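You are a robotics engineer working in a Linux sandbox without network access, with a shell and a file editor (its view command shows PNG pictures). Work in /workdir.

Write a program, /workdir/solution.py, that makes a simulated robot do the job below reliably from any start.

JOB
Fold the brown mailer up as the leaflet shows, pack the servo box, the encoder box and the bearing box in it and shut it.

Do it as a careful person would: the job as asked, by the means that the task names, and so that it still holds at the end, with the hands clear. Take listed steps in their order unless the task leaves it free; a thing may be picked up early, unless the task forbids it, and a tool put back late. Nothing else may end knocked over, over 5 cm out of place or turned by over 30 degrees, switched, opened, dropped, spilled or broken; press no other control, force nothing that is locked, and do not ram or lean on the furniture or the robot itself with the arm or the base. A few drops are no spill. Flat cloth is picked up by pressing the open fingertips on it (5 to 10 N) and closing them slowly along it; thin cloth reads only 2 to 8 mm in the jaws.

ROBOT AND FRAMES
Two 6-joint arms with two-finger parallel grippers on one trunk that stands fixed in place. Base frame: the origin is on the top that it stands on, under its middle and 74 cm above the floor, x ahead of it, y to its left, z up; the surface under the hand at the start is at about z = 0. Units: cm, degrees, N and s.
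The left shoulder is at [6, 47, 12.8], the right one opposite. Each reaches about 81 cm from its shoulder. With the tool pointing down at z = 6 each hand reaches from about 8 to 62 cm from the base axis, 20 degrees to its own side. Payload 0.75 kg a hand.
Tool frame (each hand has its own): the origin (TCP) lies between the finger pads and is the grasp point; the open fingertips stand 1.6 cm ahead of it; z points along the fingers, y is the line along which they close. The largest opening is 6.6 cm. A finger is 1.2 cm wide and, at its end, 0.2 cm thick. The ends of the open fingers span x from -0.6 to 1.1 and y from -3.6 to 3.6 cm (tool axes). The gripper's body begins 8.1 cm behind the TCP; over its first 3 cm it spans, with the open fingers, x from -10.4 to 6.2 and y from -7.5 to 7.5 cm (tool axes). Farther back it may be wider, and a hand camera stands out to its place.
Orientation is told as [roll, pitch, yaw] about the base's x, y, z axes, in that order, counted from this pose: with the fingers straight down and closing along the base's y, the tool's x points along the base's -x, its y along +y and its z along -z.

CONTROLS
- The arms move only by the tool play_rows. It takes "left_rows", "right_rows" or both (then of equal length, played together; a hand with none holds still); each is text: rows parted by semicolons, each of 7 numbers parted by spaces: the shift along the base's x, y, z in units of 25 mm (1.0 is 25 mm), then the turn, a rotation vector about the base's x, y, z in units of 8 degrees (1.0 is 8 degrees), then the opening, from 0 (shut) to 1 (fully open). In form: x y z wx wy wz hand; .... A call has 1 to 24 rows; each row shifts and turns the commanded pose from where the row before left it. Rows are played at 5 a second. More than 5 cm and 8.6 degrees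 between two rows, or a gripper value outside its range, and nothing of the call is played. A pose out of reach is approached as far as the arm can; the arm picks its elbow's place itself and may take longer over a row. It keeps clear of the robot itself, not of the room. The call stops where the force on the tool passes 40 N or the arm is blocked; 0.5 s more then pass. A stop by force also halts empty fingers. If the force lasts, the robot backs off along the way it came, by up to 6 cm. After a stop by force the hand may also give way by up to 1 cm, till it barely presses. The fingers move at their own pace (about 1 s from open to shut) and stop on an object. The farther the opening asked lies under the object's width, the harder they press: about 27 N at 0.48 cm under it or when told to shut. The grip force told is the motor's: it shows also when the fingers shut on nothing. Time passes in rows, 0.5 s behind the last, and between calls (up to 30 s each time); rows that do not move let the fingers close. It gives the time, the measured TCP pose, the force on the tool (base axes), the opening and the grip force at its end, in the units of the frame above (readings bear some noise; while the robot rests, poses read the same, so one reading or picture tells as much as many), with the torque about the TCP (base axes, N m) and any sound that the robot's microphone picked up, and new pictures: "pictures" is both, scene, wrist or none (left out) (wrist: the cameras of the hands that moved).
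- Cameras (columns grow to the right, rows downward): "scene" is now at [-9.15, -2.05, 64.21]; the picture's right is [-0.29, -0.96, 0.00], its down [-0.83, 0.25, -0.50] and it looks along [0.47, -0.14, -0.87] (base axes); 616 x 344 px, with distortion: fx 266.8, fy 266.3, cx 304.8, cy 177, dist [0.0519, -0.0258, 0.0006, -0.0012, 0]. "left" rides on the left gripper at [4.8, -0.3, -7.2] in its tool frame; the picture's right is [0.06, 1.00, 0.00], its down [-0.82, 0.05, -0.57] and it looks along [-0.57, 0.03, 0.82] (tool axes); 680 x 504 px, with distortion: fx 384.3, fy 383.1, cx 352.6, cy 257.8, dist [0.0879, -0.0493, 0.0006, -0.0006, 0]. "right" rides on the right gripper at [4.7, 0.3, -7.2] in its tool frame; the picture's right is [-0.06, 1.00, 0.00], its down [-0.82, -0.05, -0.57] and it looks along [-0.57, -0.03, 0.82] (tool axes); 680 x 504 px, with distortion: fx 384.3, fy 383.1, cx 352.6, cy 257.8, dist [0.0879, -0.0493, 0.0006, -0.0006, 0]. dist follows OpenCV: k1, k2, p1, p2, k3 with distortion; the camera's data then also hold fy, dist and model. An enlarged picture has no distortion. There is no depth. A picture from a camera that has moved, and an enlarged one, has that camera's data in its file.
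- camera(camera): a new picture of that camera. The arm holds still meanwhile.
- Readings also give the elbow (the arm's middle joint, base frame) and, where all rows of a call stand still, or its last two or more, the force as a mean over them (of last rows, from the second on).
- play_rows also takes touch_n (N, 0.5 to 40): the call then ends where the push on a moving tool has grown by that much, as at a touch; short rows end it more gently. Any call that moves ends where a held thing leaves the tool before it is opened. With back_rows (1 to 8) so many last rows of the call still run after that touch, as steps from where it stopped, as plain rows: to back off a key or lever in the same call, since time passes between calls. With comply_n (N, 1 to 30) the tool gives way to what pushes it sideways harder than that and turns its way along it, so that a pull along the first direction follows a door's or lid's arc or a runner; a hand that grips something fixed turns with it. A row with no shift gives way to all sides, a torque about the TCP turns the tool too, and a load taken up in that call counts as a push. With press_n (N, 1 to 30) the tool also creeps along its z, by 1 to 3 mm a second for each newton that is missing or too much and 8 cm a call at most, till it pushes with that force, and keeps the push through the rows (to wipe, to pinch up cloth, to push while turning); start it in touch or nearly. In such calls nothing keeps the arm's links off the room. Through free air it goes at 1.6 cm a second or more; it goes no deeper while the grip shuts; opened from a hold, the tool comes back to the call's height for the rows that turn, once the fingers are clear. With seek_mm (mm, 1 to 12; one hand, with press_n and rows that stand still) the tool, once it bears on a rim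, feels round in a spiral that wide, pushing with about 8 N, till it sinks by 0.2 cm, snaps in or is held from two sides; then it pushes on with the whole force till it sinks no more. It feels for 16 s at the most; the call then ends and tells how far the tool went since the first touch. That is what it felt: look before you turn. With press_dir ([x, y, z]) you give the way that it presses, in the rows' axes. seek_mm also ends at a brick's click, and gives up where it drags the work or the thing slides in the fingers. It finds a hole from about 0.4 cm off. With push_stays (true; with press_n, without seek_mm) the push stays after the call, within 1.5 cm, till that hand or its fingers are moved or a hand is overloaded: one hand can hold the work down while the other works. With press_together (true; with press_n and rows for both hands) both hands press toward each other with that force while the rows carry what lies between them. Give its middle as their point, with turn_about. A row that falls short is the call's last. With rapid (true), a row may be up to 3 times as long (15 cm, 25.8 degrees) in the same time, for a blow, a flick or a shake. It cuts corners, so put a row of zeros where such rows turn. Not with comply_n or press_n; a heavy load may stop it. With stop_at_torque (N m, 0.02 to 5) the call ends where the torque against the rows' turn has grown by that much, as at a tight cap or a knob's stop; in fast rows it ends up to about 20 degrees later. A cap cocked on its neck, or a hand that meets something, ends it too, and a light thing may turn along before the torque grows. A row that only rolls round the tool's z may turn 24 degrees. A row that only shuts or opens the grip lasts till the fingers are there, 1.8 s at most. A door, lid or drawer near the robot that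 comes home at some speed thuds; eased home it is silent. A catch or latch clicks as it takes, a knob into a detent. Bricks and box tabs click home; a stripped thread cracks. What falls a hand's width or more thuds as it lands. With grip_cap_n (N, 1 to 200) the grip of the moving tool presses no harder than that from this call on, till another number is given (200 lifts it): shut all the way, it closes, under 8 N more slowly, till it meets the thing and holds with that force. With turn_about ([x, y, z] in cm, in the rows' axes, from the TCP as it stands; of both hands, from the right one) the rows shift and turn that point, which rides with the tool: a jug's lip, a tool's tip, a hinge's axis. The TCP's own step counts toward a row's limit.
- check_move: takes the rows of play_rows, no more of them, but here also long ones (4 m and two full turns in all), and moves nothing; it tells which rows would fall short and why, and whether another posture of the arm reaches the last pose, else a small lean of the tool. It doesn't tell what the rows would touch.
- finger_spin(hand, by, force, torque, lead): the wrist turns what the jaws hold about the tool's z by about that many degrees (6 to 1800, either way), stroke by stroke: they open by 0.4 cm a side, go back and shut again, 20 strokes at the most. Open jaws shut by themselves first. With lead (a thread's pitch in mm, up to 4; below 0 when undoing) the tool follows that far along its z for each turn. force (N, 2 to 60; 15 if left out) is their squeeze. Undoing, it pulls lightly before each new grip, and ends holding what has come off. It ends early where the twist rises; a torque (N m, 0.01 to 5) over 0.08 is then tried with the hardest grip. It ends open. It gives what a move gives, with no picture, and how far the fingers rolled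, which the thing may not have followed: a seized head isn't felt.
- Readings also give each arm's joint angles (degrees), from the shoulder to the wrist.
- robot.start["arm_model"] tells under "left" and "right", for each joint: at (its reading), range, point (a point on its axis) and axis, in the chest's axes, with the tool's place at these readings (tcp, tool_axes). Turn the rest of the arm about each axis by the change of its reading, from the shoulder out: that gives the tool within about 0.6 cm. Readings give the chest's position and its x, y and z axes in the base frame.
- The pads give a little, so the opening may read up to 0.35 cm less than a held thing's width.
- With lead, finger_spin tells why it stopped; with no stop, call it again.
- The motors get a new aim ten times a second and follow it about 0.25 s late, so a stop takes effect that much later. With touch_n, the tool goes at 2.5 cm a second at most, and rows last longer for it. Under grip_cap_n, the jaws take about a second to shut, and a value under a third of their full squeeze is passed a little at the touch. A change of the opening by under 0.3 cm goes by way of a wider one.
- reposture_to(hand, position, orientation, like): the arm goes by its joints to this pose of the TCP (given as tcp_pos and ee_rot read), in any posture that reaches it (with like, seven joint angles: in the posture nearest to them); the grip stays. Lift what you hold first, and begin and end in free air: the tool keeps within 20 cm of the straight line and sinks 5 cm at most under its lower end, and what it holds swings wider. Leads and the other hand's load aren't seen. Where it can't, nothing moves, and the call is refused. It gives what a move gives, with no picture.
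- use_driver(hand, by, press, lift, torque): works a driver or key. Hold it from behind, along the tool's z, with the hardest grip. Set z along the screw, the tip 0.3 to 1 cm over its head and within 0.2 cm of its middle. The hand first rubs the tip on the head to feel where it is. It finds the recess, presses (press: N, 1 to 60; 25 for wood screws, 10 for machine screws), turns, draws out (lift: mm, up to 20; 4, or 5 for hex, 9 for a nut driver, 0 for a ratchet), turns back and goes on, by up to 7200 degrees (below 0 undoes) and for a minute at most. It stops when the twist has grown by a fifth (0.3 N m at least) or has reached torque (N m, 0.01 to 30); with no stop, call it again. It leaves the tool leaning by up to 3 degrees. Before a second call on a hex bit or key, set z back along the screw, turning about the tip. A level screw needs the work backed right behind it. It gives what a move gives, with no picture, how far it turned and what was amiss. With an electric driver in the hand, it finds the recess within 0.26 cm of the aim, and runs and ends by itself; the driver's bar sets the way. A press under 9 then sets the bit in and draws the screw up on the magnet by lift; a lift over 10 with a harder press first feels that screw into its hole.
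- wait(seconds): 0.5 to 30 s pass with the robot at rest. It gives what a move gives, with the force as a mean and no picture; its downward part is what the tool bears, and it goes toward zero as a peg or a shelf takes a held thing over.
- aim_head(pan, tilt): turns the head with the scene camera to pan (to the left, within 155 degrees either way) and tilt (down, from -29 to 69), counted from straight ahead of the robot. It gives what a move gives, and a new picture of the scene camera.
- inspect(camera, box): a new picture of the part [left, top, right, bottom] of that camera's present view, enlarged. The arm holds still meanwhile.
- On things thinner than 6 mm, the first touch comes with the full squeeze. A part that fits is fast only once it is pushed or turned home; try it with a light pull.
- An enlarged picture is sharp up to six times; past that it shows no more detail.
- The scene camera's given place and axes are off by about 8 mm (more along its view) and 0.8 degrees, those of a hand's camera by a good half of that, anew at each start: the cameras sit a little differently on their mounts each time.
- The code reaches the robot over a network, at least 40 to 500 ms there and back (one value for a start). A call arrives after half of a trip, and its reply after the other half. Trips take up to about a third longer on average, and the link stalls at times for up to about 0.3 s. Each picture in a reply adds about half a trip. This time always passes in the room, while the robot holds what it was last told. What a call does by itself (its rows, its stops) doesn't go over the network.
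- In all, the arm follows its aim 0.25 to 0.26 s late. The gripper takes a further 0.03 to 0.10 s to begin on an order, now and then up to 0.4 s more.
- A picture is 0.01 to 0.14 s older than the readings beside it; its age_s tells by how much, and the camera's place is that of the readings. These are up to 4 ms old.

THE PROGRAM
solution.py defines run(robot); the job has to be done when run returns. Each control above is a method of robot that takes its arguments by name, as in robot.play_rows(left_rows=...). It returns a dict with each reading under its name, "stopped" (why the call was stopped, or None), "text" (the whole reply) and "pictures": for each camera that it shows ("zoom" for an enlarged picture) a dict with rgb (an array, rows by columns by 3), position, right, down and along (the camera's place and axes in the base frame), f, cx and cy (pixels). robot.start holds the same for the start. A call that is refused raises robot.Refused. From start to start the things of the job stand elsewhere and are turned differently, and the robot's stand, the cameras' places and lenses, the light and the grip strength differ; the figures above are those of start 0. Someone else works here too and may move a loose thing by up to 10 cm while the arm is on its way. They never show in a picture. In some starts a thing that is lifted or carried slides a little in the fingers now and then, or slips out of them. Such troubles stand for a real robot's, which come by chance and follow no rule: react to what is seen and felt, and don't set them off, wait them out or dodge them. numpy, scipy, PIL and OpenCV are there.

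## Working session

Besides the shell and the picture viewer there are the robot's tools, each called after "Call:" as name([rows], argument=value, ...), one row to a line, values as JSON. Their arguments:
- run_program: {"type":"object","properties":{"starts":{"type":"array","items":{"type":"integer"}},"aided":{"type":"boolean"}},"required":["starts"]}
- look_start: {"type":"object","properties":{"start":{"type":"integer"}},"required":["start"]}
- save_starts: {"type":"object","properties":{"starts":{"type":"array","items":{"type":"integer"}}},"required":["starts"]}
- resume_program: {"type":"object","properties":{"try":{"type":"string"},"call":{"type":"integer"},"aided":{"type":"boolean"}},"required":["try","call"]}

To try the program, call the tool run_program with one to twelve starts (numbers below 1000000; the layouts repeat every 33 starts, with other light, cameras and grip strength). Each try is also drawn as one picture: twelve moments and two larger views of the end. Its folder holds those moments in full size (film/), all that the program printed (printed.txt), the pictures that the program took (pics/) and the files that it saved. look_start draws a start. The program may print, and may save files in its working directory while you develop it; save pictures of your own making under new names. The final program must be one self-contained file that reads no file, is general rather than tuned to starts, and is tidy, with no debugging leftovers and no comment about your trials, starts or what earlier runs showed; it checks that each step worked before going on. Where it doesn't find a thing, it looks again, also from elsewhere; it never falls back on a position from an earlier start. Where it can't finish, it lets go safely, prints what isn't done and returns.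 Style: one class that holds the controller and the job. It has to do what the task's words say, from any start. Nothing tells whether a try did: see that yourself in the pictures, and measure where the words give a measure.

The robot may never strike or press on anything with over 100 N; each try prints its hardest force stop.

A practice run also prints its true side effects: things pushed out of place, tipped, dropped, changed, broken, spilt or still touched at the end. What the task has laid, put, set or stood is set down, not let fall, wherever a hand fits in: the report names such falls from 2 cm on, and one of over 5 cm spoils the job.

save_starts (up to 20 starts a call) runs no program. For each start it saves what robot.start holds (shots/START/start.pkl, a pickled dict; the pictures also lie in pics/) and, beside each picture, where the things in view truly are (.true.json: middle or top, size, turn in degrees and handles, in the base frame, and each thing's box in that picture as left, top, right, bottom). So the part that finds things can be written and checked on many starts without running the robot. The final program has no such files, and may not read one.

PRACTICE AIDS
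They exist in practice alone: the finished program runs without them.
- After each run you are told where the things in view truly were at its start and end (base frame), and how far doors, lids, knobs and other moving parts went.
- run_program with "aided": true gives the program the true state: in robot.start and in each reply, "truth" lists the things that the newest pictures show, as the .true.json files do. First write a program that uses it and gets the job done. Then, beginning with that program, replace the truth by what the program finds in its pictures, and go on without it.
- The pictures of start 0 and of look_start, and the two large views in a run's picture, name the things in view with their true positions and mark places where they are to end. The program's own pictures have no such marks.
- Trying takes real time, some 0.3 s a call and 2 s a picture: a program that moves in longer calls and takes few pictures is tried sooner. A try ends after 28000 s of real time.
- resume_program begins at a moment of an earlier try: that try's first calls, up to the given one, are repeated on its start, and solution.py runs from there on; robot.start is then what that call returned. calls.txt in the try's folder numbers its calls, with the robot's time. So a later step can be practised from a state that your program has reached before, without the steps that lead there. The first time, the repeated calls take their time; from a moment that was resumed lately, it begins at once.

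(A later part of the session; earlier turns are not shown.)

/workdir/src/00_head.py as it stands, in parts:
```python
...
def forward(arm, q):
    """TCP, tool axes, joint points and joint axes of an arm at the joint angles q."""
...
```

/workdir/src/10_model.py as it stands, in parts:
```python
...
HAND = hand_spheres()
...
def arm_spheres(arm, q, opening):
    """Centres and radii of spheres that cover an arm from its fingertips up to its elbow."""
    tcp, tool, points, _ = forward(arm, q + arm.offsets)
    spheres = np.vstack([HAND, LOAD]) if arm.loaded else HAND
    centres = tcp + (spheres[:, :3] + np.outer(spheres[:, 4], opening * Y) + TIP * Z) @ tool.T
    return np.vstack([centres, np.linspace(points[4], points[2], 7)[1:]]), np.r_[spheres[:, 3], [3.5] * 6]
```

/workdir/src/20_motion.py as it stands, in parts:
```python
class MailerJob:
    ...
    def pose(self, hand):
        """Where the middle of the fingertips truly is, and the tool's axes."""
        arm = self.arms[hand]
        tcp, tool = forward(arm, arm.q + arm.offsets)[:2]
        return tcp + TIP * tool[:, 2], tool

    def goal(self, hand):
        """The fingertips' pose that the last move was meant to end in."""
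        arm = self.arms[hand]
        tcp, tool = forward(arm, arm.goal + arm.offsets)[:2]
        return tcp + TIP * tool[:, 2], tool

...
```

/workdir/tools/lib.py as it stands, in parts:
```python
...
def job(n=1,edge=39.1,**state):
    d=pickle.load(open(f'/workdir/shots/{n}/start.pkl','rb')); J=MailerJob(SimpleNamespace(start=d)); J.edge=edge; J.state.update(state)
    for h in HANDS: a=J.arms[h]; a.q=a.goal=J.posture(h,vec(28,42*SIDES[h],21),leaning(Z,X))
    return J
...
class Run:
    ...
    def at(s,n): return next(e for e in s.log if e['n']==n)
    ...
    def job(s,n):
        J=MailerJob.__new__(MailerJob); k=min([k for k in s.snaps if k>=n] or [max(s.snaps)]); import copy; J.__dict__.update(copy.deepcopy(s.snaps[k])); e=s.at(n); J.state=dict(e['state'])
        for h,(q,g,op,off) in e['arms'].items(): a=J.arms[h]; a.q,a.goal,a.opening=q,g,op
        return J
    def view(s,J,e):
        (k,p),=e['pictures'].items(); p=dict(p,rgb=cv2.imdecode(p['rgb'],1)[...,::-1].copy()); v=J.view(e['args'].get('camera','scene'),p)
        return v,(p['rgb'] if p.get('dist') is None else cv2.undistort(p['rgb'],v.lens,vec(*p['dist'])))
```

```bash
cd /workdir && for r in 057 058 059; do grep -v END runs/$r*/trace.txt | cut -c1-190; ls -l --time-style=full-iso runs/$r*/trace.txt | cut -c30-; done
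```

```text
runs/057_start11/trace.txt:#0 == 0 prepare
runs/057_start11/trace.txt:#54 calibrated True edge 33.9 [ 0.2 -0.2 -0.6] [ 0.3 -0.3 -0.1  1.8 -1.9 -0.6] [-1.7 -0.3  0.6  2.6  1.  -0. ] real=237
runs/057_start11/trace.txt:#54 == 1 clear_table
runs/057_start11/trace.txt:#55    encoder box scene err [ 0.5 -0.2] -1.0 like 0.86
runs/057_start11/trace.txt:#55    bearing box scene err [ 0.8 -0. ] 1.0 like 0.81
runs/057_start11/trace.txt:#55 clear the boxes away t=153 real=240
runs/057_start11/trace.txt:#58    servo box right err [-0.5 -0. ] -1.0 like 0.86
runs/057_start11/trace.txt:#60    servo box right err [-0.5 -0. ] -2.0 like 0.81
runs/057_start11/trace.txt:#71    encoder box scene err [ 0.5 -0.3] -2.0 like 0.86
runs/057_start11/trace.txt:#71    bearing box scene err [ 0.8 -0. ] 1.0 like 0.81
runs/057_start11/trace.txt:#71    servo box scene err [-0.4 -0.3] 0.0 like 0.80
runs/057_start11/trace.txt:#72    measure x=17.5 y=0.2 yaw=-32  
runs/057_start11/trace.txt:#72 clear the boxes away t=181 real=277
runs/057_start11/trace.txt:#88    encoder box scene err [ 1.1 -0.2] 0.0 like 0.80
runs/057_start11/trace.txt:#88    bearing box scene err [ 0.8 -0. ] 1.0 like 0.81
runs/057_start11/trace.txt:#88    servo box scene err [-0.4 -0.3] 0.0 like 0.80
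runs/057_start11/trace.txt:#89    measure x=17.5 y=0.2 yaw=-32  
runs/057_start11/trace.txt:#89 clear the boxes away t=208 real=309
runs/057_start11/trace.txt:#92 TROUBLE the bearing box is no longer where it was ['move_one', 'pick']
runs/057_start11/trace.txt:#93    encoder box scene err [ 1.  -0.3] 3.0 like 0.68
runs/057_start11/trace.txt:#93    bearing box scene err [0.9 0. ] 1.0 like 0.81
runs/057_start11/trace.txt:#93    servo box scene err [-0.4 -0.3] 0.0 like 0.80
runs/057_start11/trace.txt:#94    measure x=17.5 y=0.2 yaw=-32  
runs/057_start11/trace.txt:#94 clear the boxes away t=214 real=320
runs/057_start11/trace.txt:#97    bearing box left err [ 0.7 -0.3] 1.0 like 0.88
runs/057_start11/trace.txt:#98 SHORT ['pick', 'move_one'] left hand out of reach, approached as far as the arm can row 2 (row 2: the arm would meet the robot's body; short by 0.5 cm and 0.0 
runs/057_start11/trace.txt:#99    bearing box left err [ 0.6 -0.4] 0.0 like 0.86
runs/057_start11/trace.txt:#100 SHORT ['pick', 'move_one'] left hand out of reach, approached as far as the arm can row 1 (row 1: the arm would meet the robot's body; short by 2.3 cm and 2.0
runs/057_start11/trace.txt:#101 SHORT ['pick', 'move_one'] left hand out of reach, approached as far as the arm can row 1 (row 1: the arm would meet the robot's body; short by 0.5 cm and 0.0
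runs/057_start11/trace.txt:#103 TROUBLE the bearing box is not between the fingers ['move_one', 'pick']
runs/057_start11/trace.txt:#118    encoder box left err [ 0.7 -0.6] 1.0 like 0.88
runs/057_start11/trace.txt:#119    bearing box scene err [ 0.8 -0. ] 1.0 like 0.81
runs/057_start11/trace.txt:#119    servo box scene err [-0.4 -0.3] 0.0 like 0.80
runs/057_start11/trace.txt:#120    measure x=17.5 y=0.2 yaw=-32  
runs/057_start11/trace.txt:#120 clear the boxes away t=255 real=373
runs/057_start11/trace.txt:#123 TROUBLE the bearing box is no longer where it was ['move_one', 'pick']
runs/057_start11/trace.txt:#124    encoder box scene err [ 1.  -0.2] 0.0 like 0.78
runs/057_start11/trace.txt:#124    bearing box scene err [0.9 0. ] 1.0 like 0.81
runs/057_start11/trace.txt:#124    servo box scene err [-0.4 -0.3] 0.0 like 0.80
runs/057_start11/trace.txt:#125    measure x=17.5 y=0.2 yaw=-32  
runs/057_start11/trace.txt:#125 clear the boxes away t=260 real=384
runs/057_start11/trace.txt:#128    bearing box left err [ 0.7 -0.3] 1.0 like 0.87
runs/057_start11/trace.txt:#129 SHORT ['pick', 'move_one'] left hand out of reach, approached as far as the arm can row 3 (row 3: the arm would meet the robot's body; short by 1.8 cm and 0.0
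runs/057_start11/trace.txt:#130    bearing box left err [ 0.6 -0.4] 0.0 like 0.86
runs/057_start11/trace.txt:#131 SHORT ['pick', 'move_one'] left hand out of reach, approached as far as the arm can row 1 (row 1: the arm would meet the robot's body; short by 2.3 cm and 2.0
runs/057_start11/trace.txt:#132 SHORT ['pick', 'move_one'] left hand out of reach, approached as far as the arm can row 1 (row 1: the arm would meet the robot's body; short by 0.7 cm and 0.0
runs/057_start11/trace.txt:#134 TROUBLE the bearing box is not between the fingers ['move_one', 'pick']
runs/057_start11/trace.txt:#149    encoder box left err [ 0.7 -0.6] 1.0 like 0.88
runs/057_start11/trace.txt:#150    bearing box scene err [ 0.8 -0. ] 1.0 like 0.81
runs/057_start11/trace.txt:#150    servo box scene err [-0.4 -0.3] 0.0 like 0.80
runs/057_start11/trace.txt:#151    measure x=17.5 y=0.2 yaw=-32  
runs/057_start11/trace.txt:#151 clear the boxes away t=302 real=436
runs/057_start11/trace.txt:#154 TROUBLE the bearing box is no longer where it was ['move_one', 'pick']
runs/057_start11/trace.txt:#155    encoder box scene err [ 1.  -0.2] 0.0 like 0.79
runs/057_start11/trace.txt:#155    bearing box scene err [0.8 0. ] -1.0 like 0.81
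runs/057_start11/trace.txt:#155    servo box scene err [-0.4 -0.3] 0.0 like 0.80
runs/057_start11/trace.txt:#156    measure x=17.5 y=0.2 yaw=-32  
runs/057_start15/trace.txt:#0 == 0 prepare
runs/057_start15/trace.txt:#48 calibrated True edge 39.5 [ 0.6 -0.   0.4] [-0.6  0.   0.1  0.8 -1.2  0.1] [ 0.9 -0.1 -0.  -2.4 -1.6 -2. ] real=218
runs/057_start15/trace.txt:#48 == 1 clear_table
runs/057_start15/trace.txt:#49    encoder box scene err [0.5 0. ] 0.0 like 0.75
runs/057_start15/trace.txt:#49    bearing box scene err [ 0.5 -0. ] 1.0 like 0.87
runs/057_start15/trace.txt:#49    servo box scene err [ 0.7 -0. ] 0.0 like 0.81
runs/057_start15/trace.txt:#49 clear the boxes away t=135 real=221
runs/057_start15/trace.txt:#52    encoder box left err [0.6 0.1] 0.0 like 0.86
runs/057_start15/trace.txt:#54    encoder box left err [ 0.6 -0. ] 1.0 like 0.84
runs/057_start15/trace.txt:#65    encoder box scene err [ 0.8 -0. ] 0.0 like 0.65
runs/057_start15/trace.txt:#65    bearing box scene err [ 0.6 -0. ] 0.0 like 0.87
runs/057_start15/trace.txt:#65    servo box scene err [ 0.7 -0.1] 0.0 like 0.81
runs/057_start15/trace.txt:#66    measure x=23.1(+0.6) y=-2.3 yaw=33  
runs/057_start15/trace.txt:#66 clear the boxes away t=160 real=253
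runs/057_start15/trace.txt:#69    servo box right err [ 1.7 -1. ] -1.0 like 0.66
runs/057_start15/trace.txt:#70 SHORT ['pick', 'move_one'] right hand out of reach, approached as far as the arm can row 3 (row 3: the arm would meet the robot's body; short by 1.7 cm and 0.0
runs/057_start15/trace.txt:#71    servo box right err [ 1.5 -0.7] -1.0 like 0.68
runs/057_start15/trace.txt:#72 SHORT ['pick', 'move_one'] right hand out of reach, approached as far as the arm can row 1 (row 1: the arm would meet the robot's body; short by 1.9 cm and 0.0
runs/057_start15/trace.txt:#73 SHORT ['pick', 'move_one'] right hand out of reach, approached as far as the arm can row 4 (row 4: the arm would meet the robot's body; short by 0.3 cm and 0.0
runs/057_start15/trace.txt:#74 SHORT ['pick', 'move_one'] right hand out of reach, approached as far as the arm can row 1 (row 1: the arm would meet the robot's body; short by 1.3 cm and 1.0
runs/057_start15/trace.txt:#75 TROUBLE the servo box is not between the fingers ['move_one', 'pick']
runs/057_start15/trace.txt:#76    encoder box scene err [ 0.8 -0. ] 0.0 like 0.65
runs/057_start15/trace.txt:#76    bearing box scene err [ 0.5 -0. ] 1.0 like 0.87
runs/057_start15/trace.txt:#76    servo box scene err [0.6 0.3] -1.0 like 0.75
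runs/057_start15/trace.txt:#77    measure x=23.1(+0.6) y=-2.3 yaw=33  
runs/057_start15/trace.txt:#77 clear the boxes away t=172 real=271
runs/057_start15/trace.txt:#80    servo box right err [ 1.2 -0.4] 0.0 like 0.72
runs/057_start15/trace.txt:#82    servo box right err [ 0.7 -0. ] 0.0 like 0.77
runs/057_start15/trace.txt:#83 SHORT ['pick', 'move_one'] right hand out of reach, approached as far as the arm can row 1 (row 1: the arm would meet the robot's body; short by 0.6 cm and 0.0
runs/057_start15/trace.txt:#84 SHORT ['pick', 'move_one'] right hand out of reach, approached as far as the arm can row 1 (row 1: the arm would meet the robot's body; short by 1.2 cm and 1.0
runs/057_start15/trace.txt:#86 TROUBLE the servo box is not between the fingers ['move_one', 'pick']
runs/057_start15/trace.txt:#87    encoder box scene err [ 0.9 -0. ] 0.0 like 0.65
runs/057_start15/trace.txt:#87    bearing box scene err [ 0.6 -0. ] 0.0 like 0.87
runs/057_start15/trace.txt:#87    servo box scene err [0.3 0.4] 0.0 like 0.77
runs/057_start15/trace.txt:#88    measure x=23.1(+0.6) y=-2.3 yaw=33  
runs/057_start15/trace.txt:#88 clear the boxes away t=183 real=286
runs/057_start15/trace.txt:#91    servo box right err [ 1.9 -1. ] 0.0 like 0.65
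runs/057_start15/trace.txt:#94 TROUBLE the servo box is no longer where it was ['move_one', 'pick']
runs/057_start15/trace.txt:#95    encoder box scene err [ 0.8 -0. ] 0.0 like 0.65
runs/057_start15/trace.txt:#95    bearing box scene err [ 0.6 -0. ] 0.0 like 0.87
runs/057_start15/trace.txt:#95    servo box scene err [ 0.8 -0.1] -2.0 like 0.80
runs/057_start15/trace.txt:#96    measure x=23.1(+0.6) y=-2.3 yaw=33  
runs/057_start15/trace.txt:#96 clear the boxes away t=189 real=297
runs/057_start15/trace.txt:#99    servo box right err [ 2.  -1.1] -1.0 like 0.63
runs/057_start15/trace.txt:#102 TROUBLE the servo box is no longer where it was ['move_one', 'pick']
runs/057_start15/trace.txt:#103    encoder box scene err [ 0.8 -0. ] 0.0 like 0.66
runs/057_start15/trace.txt:#103    bearing box scene err [ 0.5 -0. ] 1.0 like 0.87
runs/057_start15/trace.txt:#103    servo box scene err [ 0.8 -0.1] -2.0 like 0.80
runs/057_start15/trace.txt:#104    measure x=23.1(+0.6) y=-2.3 yaw=33  
runs/057_start15/trace.txt:#104 clear the boxes away t=195 real=309
runs/057_start15/trace.txt:#107    servo box right err [ 1.8 -0.9] -1.0 like 0.65
runs/057_start15/trace.txt:#108 SHORT ['pick', 'move_one'] right hand out of reach, approached as far as the arm can row 3 (row 3: the arm would meet the robot's body; short by 0.7 cm and 0.
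runs/057_start15/trace.txt:#109    servo box right err [ 1.4 -0.6] -1.0 like 0.69
runs/057_start15/trace.txt:#110 SHORT ['pick', 'move_one'] right hand out of reach, approached as far as the arm can row 1 (row 1: the arm would meet the robot's body; short by 1.7 cm and 0.
runs/057_start15/trace.txt:#111 SHORT ['pick', 'move_one'] right hand out of reach, approached as far as the arm can row 2 (row 2: the arm would meet the robot's body; short by 0.4 cm and 0.
runs/057_start15/trace.txt:#112 SHORT ['pick', 'move_one'] right hand out of reach, approached as far as the arm can row 1 (row 1: the arm would meet the robot's body; short by 1.5 cm and 1.
runs/057_start15/trace.txt:#113 TROUBLE the servo box is not between the fingers ['move_one', 'pick']
runs/057_start15/trace.txt:#114    encoder box scene err [ 0.9 -0. ] 0.0 like 0.65
runs/057_start15/trace.txt:#114    bearing box scene err [ 0.5 -0. ] 1.0 like 0.87
runs/057_start15/trace.txt:#114    servo box scene err [0.6 0.2] -1.0 like 0.73
runs/057_start15/trace.txt:#115    measure x=23.1(+0.6) y=-2.3 yaw=33  
runs/057_start15/trace.txt:#115 clear the boxes away t=204 real=323
runs/057_start15/trace.txt:#118    servo box right err [ 2.  -1.1] -1.0 like 0.64
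runs/057_start15/trace.txt:#121 TROUBLE the servo box is no longer where it was ['move_one', 'pick']
runs/057_start15/trace.txt:#122    encoder box scene err [ 0.8 -0. ] 0.0 like 0.65
runs/057_start15/trace.txt:#122    bearing box scene err [ 0.5 -0. ] 1.0 like 0.87
runs/057_start15/trace.txt:#122    servo box scene err [ 0.8 -0.1] -2.0 like 0.80
runs/057_start15/trace.txt:#123    measure x=23.1(+0.6) y=-2.3 yaw=33  
runs/057_start18/trace.txt:#0 == 0 prepare
runs/057_start18/trace.txt:#52 calibrated True edge 34.0 [ 0.1 -0.  -0.3] [ 0.  -0.   0.1  0.5 -0.5 -0.9] [-1.  -0.2 -0.1  2.1  1.1 -0.7] real=222
runs/057_start18/trace.txt:#52 == 1 clear_table
runs/057_start18/trace.txt:#53 clear the boxes away t=138 real=226
runs/057_start18/trace.txt:#70    measure x=21.2 y=-5.9 yaw=18  
runs/057_start18/trace.txt:#70 clear the boxes away t=161 real=257
runs/057_start18/trace.txt:#86    encoder box scene err [ 0.5 -0.2] 1.0 like 0.72
runs/057_start18/trace.txt:#87    measure x=21.2 y=-5.9 yaw=18  
runs/057_start18/trace.txt:#87 clear the boxes away t=181 real=284
runs/057_start18/trace.txt:#103    encoder box scene err [ 0.5 -0.2] 1.0 like 0.72
runs/057_start18/trace.txt:#104    measure x=21.2 y=-5.9 yaw=18  
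 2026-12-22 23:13:15.168056828 +0000 runs/057_start11/trace.txt
 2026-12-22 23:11:23.711918359 +0000 runs/057_start15/trace.txt
 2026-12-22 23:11:01.143919373 +0000 runs/057_start18/trace.txtgrep: runs/058*/trace.txt: No such file or directory
ls: cannot access 'runs/058*/trace.txt': No such file or directory
grep: runs/059*/trace.txt: No such file or directory
ls: cannot access 'runs/059*/trace.txt': No such file or directory
```

```bash
cd /workdir && python3 - <<'E'
exec(open('/workdir/tools/lib.py').read())
ims=[]
for run,ns,pics in (('057_start11',(96,98,100,101),(92,99)),('057_start15',(68,70,72,81,83,84),(69,94))):
    R=Run(run)
    for n in ns:
        e=R.at(n); J=R.job(n); h='left' if 'left_rows' in e['args'] else 'right'; a=J.arms[h]; t,M=J.pose(h); P=forward(a,a.q)[2]
        c,r=arm_spheres(a,a.q,6.6); c,r=c[:len(HAND)],r[:len(HAND)]
        up=np.linspace(P[1],P[2],20); print(run,n,a.q.round(),'goal',a.goal.round(),'tip',t.round(1),'z',M[:,2].round(2),'x',M[:,0].round(2),'upper %.1f base %.1f'%((cdist(c,up)-r[:,None]).min(),(np.hypot(*(c-P[1])[:,:2].T)-r).min()),[k[:20] for k in e if 'reach' in k])
    for n in pics:
        e=R.at(n); J=R.job(n); ims.append(cv2.resize(R.view(J,e)[1],(400,296)))
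cv2.imwrite('view/s.png',np.hstack(ims)[...,::-1])
E
```

```text
057_start11 96 [ 63. -34. 140.  -1.  84.  97.] goal [ 63. -34. 140.  -1.  84.  97.] tip [11.9 34.3 11.5] z [-0.08  0.11 -0.99] x [-0.84 -0.55  0.  ] upper 10.1 base 7.6 []
057_start11 98 [ 64. -31. 145.  -1.  77.  98.] goal [ 64. -25. 150.  -1.  65.  98.] tip [11.7 34.2  8.3] z [-0.07  0.12 -0.99] x [-0.84 -0.55 -0.01] upper 9.5 base 7.6 ['left hand out of rea']
057_start11 100 [ 64. -31. 145.  -1.  76.  98.] goal [ 65. -23. 151.  -1.  62.  97.] tip [11.7 34.3  8.1] z [-0.07  0.12 -0.99] x [-0.84 -0.55 -0.01] upper 9.4 base 7.6 ['left hand out of rea']
057_start11 101 [ 64. -31. 145.  -1.  76.  98.] goal [ 65. -18. 154.  -0.  55.  97.] tip [11.7 34.3  8.1] z [-0.07  0.12 -0.99] x [-0.84 -0.55 -0.01] upper 9.4 base 7.6 ['left hand out of rea']
057_start15 68 [102. -28. 137.  -7.  84. 144.] goal [102. -28. 137.  -7.  84. 144.] tip [  6.2 -31.4  11.5] z [ 0.2  -0.16 -0.97] x [-0.77  0.58 -0.26] upper 12.3 base 10.7 []
057_start15 70 [101. -26. 144.  -8.  76. 145.] goal [ 99. -22. 149.  -9.  66. 145.] tip [  6.7 -32.    7.6] z [ 0.21 -0.16 -0.97] x [-0.77  0.59 -0.26] upper 11.0 base 10.3 ['right hand out of re']
057_start15 72 [100. -26. 144.  -8.  75. 145.] goal [ 99. -19. 149.  -9.  64. 147.] tip [  6.8 -31.9   7.4] z [ 0.21 -0.16 -0.97] x [-0.76  0.59 -0.26] upper 11.0 base 10.3 ['right hand out of re']
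057_start15 81 [100. -25. 145.  -8.  71. 145.] goal [101. -20. 148.  -9.  66. 146.] tip [  6.6 -31.1   6.5] z [ 0.2  -0.12 -0.97] x [-0.77  0.59 -0.23] upper 11.3 base 10.6 []
057_start15 83 [101. -22. 146.  -8.  67. 146.] goal [102. -18. 148.  -9.  64. 148.] tip [  6.3 -30.9   5.1] z [ 0.2  -0.12 -0.97] x [-0.78  0.58 -0.23] upper 11.3 base 10.8 ['right hand out of re']
057_start15 84 [101. -22. 146.  -8.  67. 146.] goal [102. -13. 150.  -9.  57. 149.] tip [  6.3 -31.    5.1] z [ 0.2  -0.12 -0.97] x [-0.78  0.58 -0.23] upper 11.3 base 10.8 ['right hand out of re']
```

View /workdir/view/s.png

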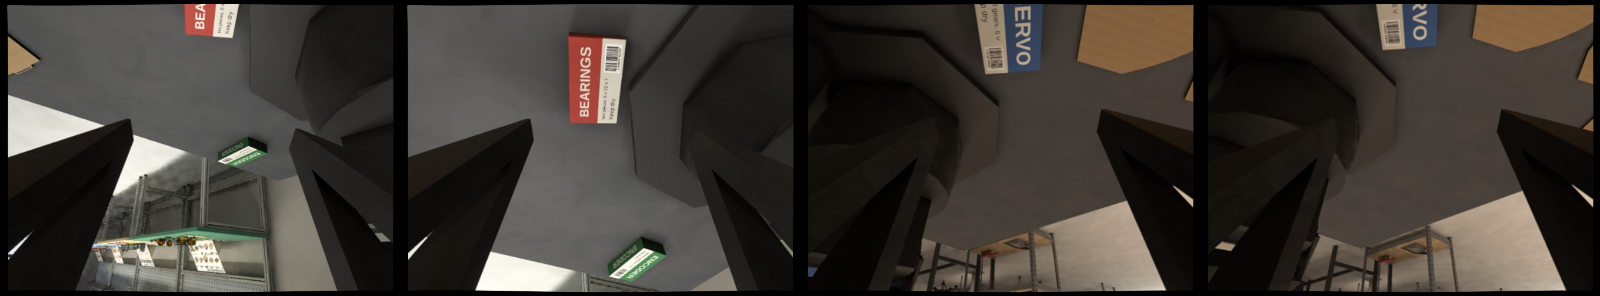

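```bash
cd /workdir && wc -l src/*.py && cat src/00_head.py src/10_model.py
```

```text
  125 src/00_head.py
  100 src/10_model.py
   82 src/15_vision.py
  259 src/20_motion.py
  317 src/30_sight.py
  518 src/40_skills.py
  170 src/50_boxes.py
    4 src/90_run.py
 1575 total
"""Folds a roll-end mailer from its flat blank, packs three small boxes in it and shuts it.

Flat card offers the fingers no edge to get under, so each panel is first brought over the table's
front edge. Creases spring back, so each is folded well past square and held, while the other hand
pins the mailer down. The mailer is followed in the pictures with a model of its hinged panels.

Units are cm and degrees. The mailer's own frame has its origin in the middle of the floor,
x toward the front wall (the one with the notch) and z up.
"""
import re
from types import SimpleNamespace

import cv2
import numpy as np
from scipy.optimize import least_squares
from scipy.spatial.distance import cdist
from scipy.spatial.transform import Rotation

HANDS = ("left", "right")
OTHER = {"left": "right", "right": "left"}
JOINTS = [0, 1, 3, 4, 5, 6]
FULL_OPENING = 6.6
TIP = 1.6
X, Y, Z = np.eye(3)
DOWN = [0, 0, -1]
MAST, BASE = 4.0, 9.0
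REACH_PER_DEGREE = np.array([0.8, 0.8, 0.7, 0.3, 0.4, 0.2])
FOLDED = np.array([180, 180, 160, 180, 180, 180])

# How far each joint trails its aim: dead band, its growth with the weight's torque, and sag.
DEAD_BAND = np.array([0.2, 0.42, 0.45, 0.32, 0.3, 0.32])
DEAD_BAND_PER_NM = np.array([0, 0.12, 0, 0, 0, 0])
SAG_PER_NM = np.array([0, 0.22, 0.08, 0.66, 0.3, 0])


def vec(*values):
    return np.array(values, float)


def unit(v):
    v = np.asarray(v, float)
    return v / np.linalg.norm(v)


def cos(degrees):
    return np.cos(np.radians(degrees))


def sin(degrees):
    return np.sin(np.radians(degrees))


def between(value, *rows):
    """Interpolates the other columns of a table by its first."""
    table = np.array(rows, float)
    return [np.interp(value, table[:, 0], column) for column in table.T[1:]]


def steps(start, end, size):
    """Even steps of about a given size that lead from a start, which is left out, to an end."""
    return np.linspace(start, end, max(int(round(abs(end - start) / size)), 1) + 1)[1:]


def skew(v):
    return np.array([[0, -v[2], v[1]], [v[2], 0, -v[0]], [-v[1], v[0], 0]])


def turn(axis, degrees):
    """Rotation matrix about a unit axis."""
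    k = skew(axis)
    return np.eye(3) + sin(degrees) * k + (1 - cos(degrees)) * k @ k


def from_rotvec(degrees):
    return Rotation.from_rotvec(degrees, degrees=True).as_matrix()


def to_rotvec(matrix):
    return Rotation.from_matrix(matrix).as_rotvec(degrees=True)


def tool_axes(along, closing):
    """Tool orientation with the fingers along one direction and closing along another."""
    z = unit(along)
    y = unit(closing - z * np.dot(closing, z))
    return np.column_stack([np.cross(y, z), y, z])


def read_axes(roll_pitch_yaw):
    return Rotation.from_euler("xyz", roll_pitch_yaw, degrees=True).as_matrix() @ np.diag([-1.0, 1, -1])


def forward(arm, q):
    """TCP, tool axes, joint points and joint axes of an arm at the joint angles q."""
    rot, shift = np.eye(3), np.zeros(3)
    points, axes = np.empty((6, 3)), np.empty((6, 3))
    for i in range(6):
        points[i], axes[i] = rot @ arm.points[i] + shift, rot @ arm.axes[i]
        rot = rot @ turn(arm.axes[i], q[i] - arm.at[i])
        shift = points[i] - rot @ arm.points[i]
    return rot @ arm.tcp + shift, rot @ arm.tool, points, axes


def inverse(arm, tcp, tool, q):
    """Joint angles near q that bring the TCP to a pose, and what is left of the error."""
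    q = np.array(q, float)
    for _ in range(40):
        place, rot, points, axes = forward(arm, q)
        error = np.r_[tcp - place, 20 * np.radians(to_rotvec(tool @ rot.T))]
        if np.linalg.norm(error) < 2e-3:
            break
        jac = np.vstack([np.cross(axes, place - points).T, 20 * axes.T])
        step = np.degrees(jac.T @ np.linalg.solve(jac @ jac.T + 0.01 * np.eye(6), error))
        q += step / max(1, np.abs(step).max() / 20)
    return q, np.linalg.norm(error)


def weight_torque(arm, q):
    """Torque (N m) of the arm's own weight about each joint."""
    tcp, tool, points, axes = forward(arm, q)
    torque = np.zeros(6)
    for centre, mass, count in ((points[2], 0.8, 2), (points[4], 0.6, 3), (tcp - 12 * tool[:, 2], 0.7, 6)):
        lever = centre - points[:count]
        torque[:count] += 0.0981 * mass * (lever[:, 0] * axes[:count, 1] - lever[:, 1] * axes[:count, 0])
    return torque
CARD = 0.3
WALL_X, EAR_Y, SIDE_Y, TOP_Y, INNER_Y, END_Y = 6.65, 10.5, 10.82, 18.15, 18.81, 25.9
FRONT_X, LID_X, TUCK_X, WING_Y = 13.9, -14.0, -26.85, 9.67
SIDES = {"left": 1, "right": -1}
WALLS = ("back", "front")
PACKING_PLACE = (23, -3, 0)
PARKING_PLACES = [(28, 52), (28, 42.5), (20, 56), (28, -52), (20, -56)]
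BOXES = {"encoder box": SimpleNamespace(colour="green", length=7.0, width=4.0, height=1.6, slot=0.3, lean=-5),
         "bearing box": SimpleNamespace(colour="red", length=5.6, width=3.4, height=1.6, slot=5.5, lean=7),
         "servo box": SimpleNamespace(colour="blue", length=6.2, width=4.4, height=1.7, slot=-5.2, lean=-7)}


def blank_panels():
    """The panels of the flat blank: parent, a point of the crease, the way out from it, and outline."""
    def mirrored(half):
        return half + [(x, -y) for x, y in half[::-1]]

    def across(half):
        return half + [(-x, y) for x, y in half[::-1]]

    notch = [(FRONT_X - 1.05 * cos(a), 1.05 * sin(a)) for a in (15, 50, 90)]
    panels = {
        "floor": (None, (0, 0), (1, 0), mirrored([(WALL_X, SIDE_Y), (-WALL_X, SIDE_Y)])),
        "front": ("floor", (WALL_X, 0), (1, 0), mirrored(notch + [(FRONT_X, EAR_Y), (WALL_X, EAR_Y)])),
        "back": ("floor", (-WALL_X, 0), (-1, 0), mirrored([(-WALL_X, EAR_Y), (LID_X, EAR_Y)])),
        "lid": ("back", (LID_X, 0), (-1, 0), mirrored([(LID_X, WING_Y), (TUCK_X, WING_Y)])),
        "tuck": ("lid", (TUCK_X, 0), (-1, 0),
                 mirrored([(TUCK_X, 9.25), (-31.6, 9.25), (-32.6, 8.98), (-33.33, 8.25), (-33.6, 7.25)]))}
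    ear = [(13.72, EAR_Y), (13.55, 14.25), (12.15, 16.75), (7.35, 16.75), (6.95, 16.35), (6.95, EAR_Y)]
    wing = [(-14.2, WING_Y), (-14.4, 11.2), (-15.3, 12.6), (-17.0, 14.2), (-19.9, 16.1), (-24.2, 16.1), (-26.3, WING_Y)]
    tabs = [(6.35, INNER_Y), (6.1, END_Y), (4.75, END_Y), (4.6, 26.15), (2.4, 26.15), (2.25, END_Y)]
    for side, sign in SIDES.items():
        for name, parent, crease, outline in (
                ("front ear", "front", EAR_Y, ear), ("back ear", "back", EAR_Y, [(-x, y) for x, y in ear]),
                ("wing", "lid", WING_Y, wing), ("outer", "floor", SIDE_Y, across([(6.8, SIDE_Y), (6.8, TOP_Y)])),
                ("top", f"{side} outer", TOP_Y, across([(6.35, TOP_Y), (6.35, INNER_Y)])),
                ("inner", f"{side} top", INNER_Y, across(tabs))):
            panels[f"{side} {name}"] = (parent, (0, sign * crease), (0, sign), [(x, sign * y) for x, y in outline])
    return {name: SimpleNamespace(parent=parent, crease=vec(*crease, 0), axis=np.cross(vec(*way, 0), Z),
                                  outline=np.array(outline, float))
            for name, (parent, crease, way, outline) in panels.items()}


PANELS = blank_panels()


def panel_pose(state, name):
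    """Rotation and shift that take a panel's middle plane from the flat blank to where it is.

    A state holds the floor's place under "x", "y" and "yaw", and each crease's angle under its panel's name.
    """
    return panel_poses(state)[name]


def panel_poses(state):
    poses = {"floor": (turn(Z, state["yaw"]), vec(state["x"], state["y"], CARD / 2))}
    for name, panel in PANELS.items():
        if panel.parent:
            rot, shift = poses[panel.parent]
            folded = rot @ turn(panel.axis, state[name])
            poses[name] = folded, shift + (rot - folded) @ panel.crease
    return poses


def stacked_poses(state):
    return tuple(np.array(part) for part in zip(*panel_poses(state).values()))


def on_panel(state, name, x, y, inside=0.0):
    """Base-frame place of a point of the flat blank, a given distance to the inside of its panel."""
    rot, shift = panel_pose(state, name)
    return shift + rot @ vec(x, y, inside)


def leaning(shaft, housing):
    """Tool axes with the wrist in one direction from the fingertips and the bulky housing toward another."""
    return tool_axes(-unit(shaft), np.cross(shaft, housing))


def hand_spheres():
    """Spheres that cover a hand: place in tool axes from the fingertips, radius, and share of the opening."""
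    spheres = [(4.7, 0, -10.2, 1.5, 0), (-9.5, 0, -12.6, 2.3, 0), (-9.7, 0, -14.8, 2.4, 0), (-6, 0, -14, 2.2, 0)]
    spheres += [(-0.5, 0, -back, 3.6, 0) for back in (14, 17.5, 21.5)]
    for x in (-1, 1):
        spheres += [(1.3 * x, y, -11, 1.6, 0) for y in np.linspace(-6.3, 6.3, 6)]
        spheres += [(x * (0.4 + 0.12 * back), y * (0.1 + 0.2 * back), -back, 0.2 + 0.12 * back, y / 2)
                    for y in (-1, 1) for back in (0.2, 1.2, 2.4, 3.8, 5.4, 7.2, 9)]
    return np.array(spheres)


HAND = hand_spheres()
LOAD = np.array([(x, y, -0.3, 1.4, 0) for x in (-2.4, 0, 2.4) for y in (-1.1, 1.1)])


def arm_spheres(arm, q, opening):
    """Centres and radii of spheres that cover an arm from its fingertips up to its elbow."""
    tcp, tool, points, _ = forward(arm, q + arm.offsets)
    spheres = np.vstack([HAND, LOAD]) if arm.loaded else HAND
    centres = tcp + (spheres[:, :3] + np.outer(spheres[:, 4], opening * Y) + TIP * Z) @ tool.T
    return np.vstack([centres, np.linspace(points[4], points[2], 7)[1:]]), np.r_[spheres[:, 3], [3.5] * 6]
```

```bash
cd /workdir && cat src/20_motion.py
```

```text
class MailerJob:
    """The controller of both arms and the job that it does with them."""

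    def __init__(self, robot):
        self.robot = robot
        self.reply = robot.start
        self.arms = {hand: self.describe_arm(hand) for hand in HANDS}
        self.mounts = {camera: np.zeros(6) for camera in (*HANDS, "scene")}
        self.state = dict.fromkeys([*PANELS, "x", "y", "yaw"], 0.0)
        self.edge = 45.0
        self.clicks = 0
        self.packed = set()
        self.cameras, self.overview = {}, None

    # ---------------------------------------------------------------- readings

    def describe_arm(self, hand):
        start = self.robot.start
        model, chest = start["arm_model"][hand], np.array(start["chest position"])
        axes = np.array(model["axis"])[JOINTS]
        arm = SimpleNamespace(
            at=np.array(model["at"])[JOINTS], limits=np.array(model["range"])[JOINTS],
            points=np.array(model["point"])[JOINTS] + chest, axes=axes / np.linalg.norm(axes, axis=1)[:, None],
            tcp=np.array(model["tcp"]) + chest, tool=Rotation.from_matrix(np.array(model["tool_axes"]).T).as_matrix(),
            offsets=np.zeros(6), opening=start[hand + "_opening"], trust=0.0, loaded=False, pressing=False, pin=None)
        arm.q = arm.at.copy()
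        arm.aim = arm.q - SAG_PER_NM * weight_torque(arm, arm.q)
        arm.asked = min(arm.opening, FULL_OPENING)
        arm.goal = arm.q.copy()
        return arm

    def call(self, name, **args):
        """Calls a control and takes in the readings that come back."""
        try:
            reply = getattr(self.robot, name)(**args)
        except self.robot.Refused as refusal:
            raise RuntimeError(f"{name} was refused: {refusal}") from refusal
        self.clicks += str(reply.get("heard")).count("click")
        if "left_tcp_pos" in reply:
            self.reply = reply
            for hand, arm in self.arms.items():
                q = np.array(reply[hand + "_joint angles"])[JOINTS]
                exact, _ = inverse(arm, np.array(reply[hand + "_tcp_pos"]), read_axes(reply[hand + "_ee_rot"]), q)
                arm.q = exact if np.abs(exact - q).max() < 0.5 else q
                arm.opening = reply[hand + "_opening"]
        return reply

    def pose(self, hand):
        """Where the middle of the fingertips truly is, and the tool's axes."""
        arm = self.arms[hand]
        tcp, tool = forward(arm, arm.q + arm.offsets)[:2]
        return tcp + TIP * tool[:, 2], tool

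    def goal(self, hand):
        """The fingertips' pose that the last move was meant to end in."""
        arm = self.arms[hand]
        tcp, tool = forward(arm, arm.goal + arm.offsets)[:2]
        return tcp + TIP * tool[:, 2], tool

    # ---------------------------------------------------------------- motion

    def line(self, hand, poses, step=2.5):
        """Joint path (with openings) along straight lines through poses (tip, axes, opening)."""
        arm = self.arms[hand]
        (tip, tool), opening, q = self.goal(hand), arm.asked, arm.goal + arm.offsets
        path = []
        for pose in poses:
            to_tip, to_tool, to_opening = (tuple(pose) + (None, None))[:3]
            to_tip = tip if to_tip is None else np.asarray(to_tip, float)
            to_tool = tool if to_tool is None else to_tool
            opening = opening if to_opening is None else to_opening
            swing = to_rotvec(to_tool @ tool.T)
            count = int(np.ceil(max(np.linalg.norm(to_tip - tip) / step, np.linalg.norm(swing) / 5, 1e-9)))
            for share in np.arange(1, count + 1) / count:
                axes = from_rotvec(swing * share) @ tool
                q, error = inverse(arm, tip + (to_tip - tip) * share - TIP * axes[:, 2], axes, q)
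                if error > 0.3 or np.any(np.abs(q - arm.offsets - arm.limits.mean(1)) > np.ptp(arm.limits, axis=1) / 2):
                    raise RuntimeError(f"the {hand} hand cannot reach {np.round(to_tip, 1)}")
                path.append((q - arm.offsets, opening))
            tip, tool = to_tip, to_tool
        return path

    def posture(self, hand, tip, tool, bend=1):
        """Joint angles that bring the fingertips to a pose, with the wrist bent down (1) or up (-1)."""
        arm = self.arms[hand]
        for roll in (0, 90, -90):
            q, error = inverse(arm, tip - TIP * tool[:, 2], tool, arm.at * vec(1, 1, 1, 0, 1, 0) + vec(0, 0, 0, roll, 0, 0))
            if sin(q[4]) * bend < 0:
                q[3:] = q[3] + 180, -q[4], q[5] + 180
            q = (q - arm.offsets + 180) % 360 - 180
            if error < 0.05 and np.all((arm.limits[:, 0] < q) & (q < arm.limits[:, 1])):
                return q
        raise RuntimeError(f"the {hand} hand cannot reach {np.round(tip, 1)}")

    def swing(self, hand, corners, opening):
        """Joint path on which all joints turn evenly from one set of angles to the next."""
        arm, path = self.arms[hand], []
        for start, end in zip(corners, corners[1:]):
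            poses = [forward(arm, q)[:2] for q in np.linspace(start, end, 11)]
            pace = max(max(np.linalg.norm(b[0] - a[0]) / 3.5, np.linalg.norm(to_rotvec(b[1] @ a[1].T)) / 6.5)
                       for a, b in zip(poses, poses[1:]))
            count = int(np.ceil(max(10 * pace, np.abs(end - start).max() / 9, 1)))
            path += [(q, opening) for q in np.linspace(start, end, count + 1)[1:]]
        return path

    def room(self, hand, opening):
        """A function that tells how far an arm at given joint angles is from everything else."""
        arm, other = self.arms[hand], self.arms[OTHER[hand]]
        rots, shifts = stacked_poses(self.state)
        lows, highs = (np.array([np.r_[pick(panel.outline, axis=0), 0] for panel in PANELS.values()])[:, None]
                       for pick in (np.min, np.max))
        others, other_radii = arm_spheres(other, other.q, other.opening)

        def clearance(q):
            centres, radii = arm_spheres(arm, q, opening)
            local = (centres - shifts[:, None]) @ rots
            card = np.linalg.norm(local - np.clip(local, lows, highs), axis=2).min(0) - CARD / 2
            table = np.hypot(np.maximum(centres[:, 0] - self.edge, 0), np.maximum(centres[:, 2] - 1, 0))
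            mast = np.hypot(centres[:, 0], centres[:, 1]) - MAST
            base = np.linalg.norm(centres - arm.points[1] * vec(1, 1, 0.3), axis=1) - BASE
            hands = (cdist(centres, others) - other_radii).min(1)
            return (np.min([card, table, mast, base, hands], axis=0) - radii).min()
        return clearance

    def route(self, hand, end, opening):
        """Corners of a short way by the joints to the given angles that keeps clear of everything."""
        arm = self.arms[hand]
        start, clearance = arm.goal, self.room(hand, max(opening, arm.opening))
        ends = [(q, clearance(q)) for q in (start, end)]

        def length(corners):
            return np.linalg.norm(np.diff(corners, axis=0) * REACH_PER_DEGREE, axis=1).sum()

        def is_clear(a, b):
            count = int(length([a, b]) / 1.2) + 2
            for share in (0.5 + 0.618 * np.arange(count)) % 1:
                q = a + (b - a) * share
                needed = min([1.6] + [gap - 0.15 + 0.1 * length([q, at]) for at, gap in ends])
                if clearance(q) < needed or q[4] * np.sign(end[4]) < min(12, abs(start[4]), abs(end[4])):
                    return False
            return True

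        random = np.random.default_rng(0)
        low, high = arm.limits[:, 0] + 3, np.minimum(arm.limits[:, 1] - 3, FOLDED)
        ways = [[start, end]]
        for spread in np.linspace(4, 30, 500):
            detour = spread * (random.normal(size=6) * vec(0.8, 0.6, 0.9, 0.6, 0.6, 0.6) - vec(0, 0.5, 0, 0, 0, 0))
            shares = random.choice([[0, 1], [0, 0], [1, 1], [0.5, 0.5], [0.2, 0.8]])
            ways.append([start, *(np.clip(start + (end - start) * share + detour, low, high) for share in set(shares)), end])
            ways[-1][1:-1] = sorted(ways[-1][1:-1], key=lambda q: length([start, q]))
        for corners in sorted(ways, key=length):
            if all(is_clear(a, b) for a, b in zip(corners, corners[1:])):
                return corners
        raise RuntimeError(f"the {hand} hand finds no free way")

    def rows(self, arm, path):
        """Rows that make the arm follow a joint path, with its lag and sag made up for."""
        tcp, tool = forward(arm, arm.aim)[:2]
        last, rows = arm.q, []
        torque = weight_torque(arm, last)
        side = np.clip((arm.aim + SAG_PER_NM * torque - last) / (DEAD_BAND + DEAD_BAND_PER_NM * abs(torque)), -1, 1)
        for q, opening in path:
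            torque = weight_torque(arm, q)
            side = np.clip(side + (q - last) / 0.06, -1, 1)
            aim = q + side * (DEAD_BAND + DEAD_BAND_PER_NM * abs(torque)) - SAG_PER_NM * torque
            to_tcp, to_tool = forward(arm, aim)[:2]
            shift, swing = to_tcp - tcp, to_rotvec(to_tool @ tool.T)
            excess = max(1, np.linalg.norm(shift) / 4.9, np.linalg.norm(swing) / 8.5)
            shift, swing = shift / excess, swing / excess
            tcp, tool, last = tcp + shift, from_rotvec(swing) @ tool, q
            rows.append(" ".join(f"{v:.4f}" for v in (*shift / 2.5, *swing / 8, opening / FULL_OPENING)))
        arm.aim = inverse(arm, tcp, tool, aim)[0]
        arm.goal, arm.asked = path[-1]
        return ";".join(rows)

    def play(self, paths, free=False, **options):
        """Plays joint paths, one for each hand named. In free air, what an arm misses corrects its aim."""
        length = max(len(path) for path in paths.values())
        paths = {hand: path + path[-1:] * (length - len(path)) for hand, path in paths.items()}
        first = 0
        while first < length:
            before = {hand: self.arms[hand].q for hand in paths}
            rows = {hand + "_rows": self.rows(self.arms[hand], path[first:first + 24]) for hand, path in paths.items()}
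            reply = self.call("play_rows", **rows, **options)
            if reply["stopped"]:
                for hand in HANDS:
                    self.rest(hand)
                    self.arms[hand].pin = None
                if "left the tool" not in reply["stopped"] or any(self.arms[hand].loaded for hand in paths):
                    raise RuntimeError(reply["stopped"])
                first += max(int(re.search(r"row (\d+)", reply["stopped"])[1]) - 1, 1)
                continue
            first += 24
            for hand in paths:
                arm = self.arms[hand]
                if free or any(key.startswith(hand + " hand out of reach") for key in reply):
                    moved = np.abs(arm.q - before[hand]) > 0.3
                    arm.aim += np.where(moved, (arm.q - arm.goal) * (1 - 0.7 * arm.trust), 0)
                    arm.trust = max(arm.trust, float(moved[:3].all()))

    def rest(self, hand):
        """Takes the place where an arm has come to rest as its goal."""
        arm = self.arms[hand]
        arm.aim = arm.q - SAG_PER_NM * weight_torque(arm, arm.q)
        arm.goal, arm.trust = arm.q.copy(), 0.0

    def go(self, hand, tip, tool, opening=None, bend=1):
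        """Moves through free air to a pose. The wrist bends over to its other side far from everything."""
        arm = self.arms[hand]
        end = self.posture(hand, np.asarray(tip, float), tool, bend)
        opening = arm.asked if opening is None else opening
        if end[4] * arm.q[4] < 0:
            before, after = (vec(25, -10, 115, 0, 35 * side, 0) for side in (-bend, bend))
            self.play({hand: self.swing(hand, self.route(hand, before, opening), opening)}, free=True)
            tcp, axes = forward(arm, after)[:2]
            angles = Rotation.from_matrix(axes @ np.diag([-1.0, 1, -1])).as_euler("xyz", degrees=True)
            self.call("reposture_to", hand=hand, position=tcp.tolist(), orientation=angles.tolist(),
                      like=np.insert(after, 2, 0).tolist())
            arm.aim, arm.goal, arm.trust = after, arm.q.copy(), 0.0
        self.play({hand: self.swing(hand, self.route(hand, end, opening), opening)}, free=True)

    def move(self, hand, *poses, step=2.5, free=False, **options):
        self.play({hand: self.line(hand, poses, step)}, free, **options)

    def ease(self, hand, tip, tool, opening):
        """How comfortable a pose is for an arm: above zero it is within reach, off its limits and clear."""
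        arm = self.arms[hand]
        try:
            q = self.posture(hand, tip, tool)
        except RuntimeError:
            return -np.inf
        stretch = np.linalg.norm(forward(arm, q)[2][4] - arm.points[1])
        spare = np.minimum(q - arm.limits[:, 0], np.minimum(arm.limits[:, 1], FOLDED + 4) - q).min()
        return min((56 - stretch) / 2, (q[4] - 15) / 5, spare / 5, self.room(hand, opening)(q) + 1.5)

    def back_out(self, hand, distance=9.0):
        """Takes the push off a hand and draws it back along its fingers, or else straight up."""
        arm = self.arms[hand]
        if arm.pressing:
            arm.pressing, arm.pin = False, None
            self.move(hand, *[(None,)] * 6, press_n=1, press_dir=DOWN)
            self.rest(hand)
            self.move(hand, (self.pose(hand)[0] + 1.5 * Z,), step=0.5, free=True)
        tip, tool = self.goal(hand)
        try:
            path = self.line(hand, [(tip - distance * tool[:, 2],)], 1.5)
        except RuntimeError:
            path = self.line(hand, [(tip + distance / 2 * Z,)], 1.5)
        self.play({hand: path}, free=True)

    def stand_by(self, hand):
        """Takes a hand to its own side of the table, out of the other's way and the camera's."""
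        if self.arms[hand].pressing:
            self.back_out(hand)
        tip = vec(28, 42 * SIDES[hand], 21)
        if np.linalg.norm(self.pose(hand)[0] - tip) > 3:
            self.go(hand, tip, leaning(Z, X))
```

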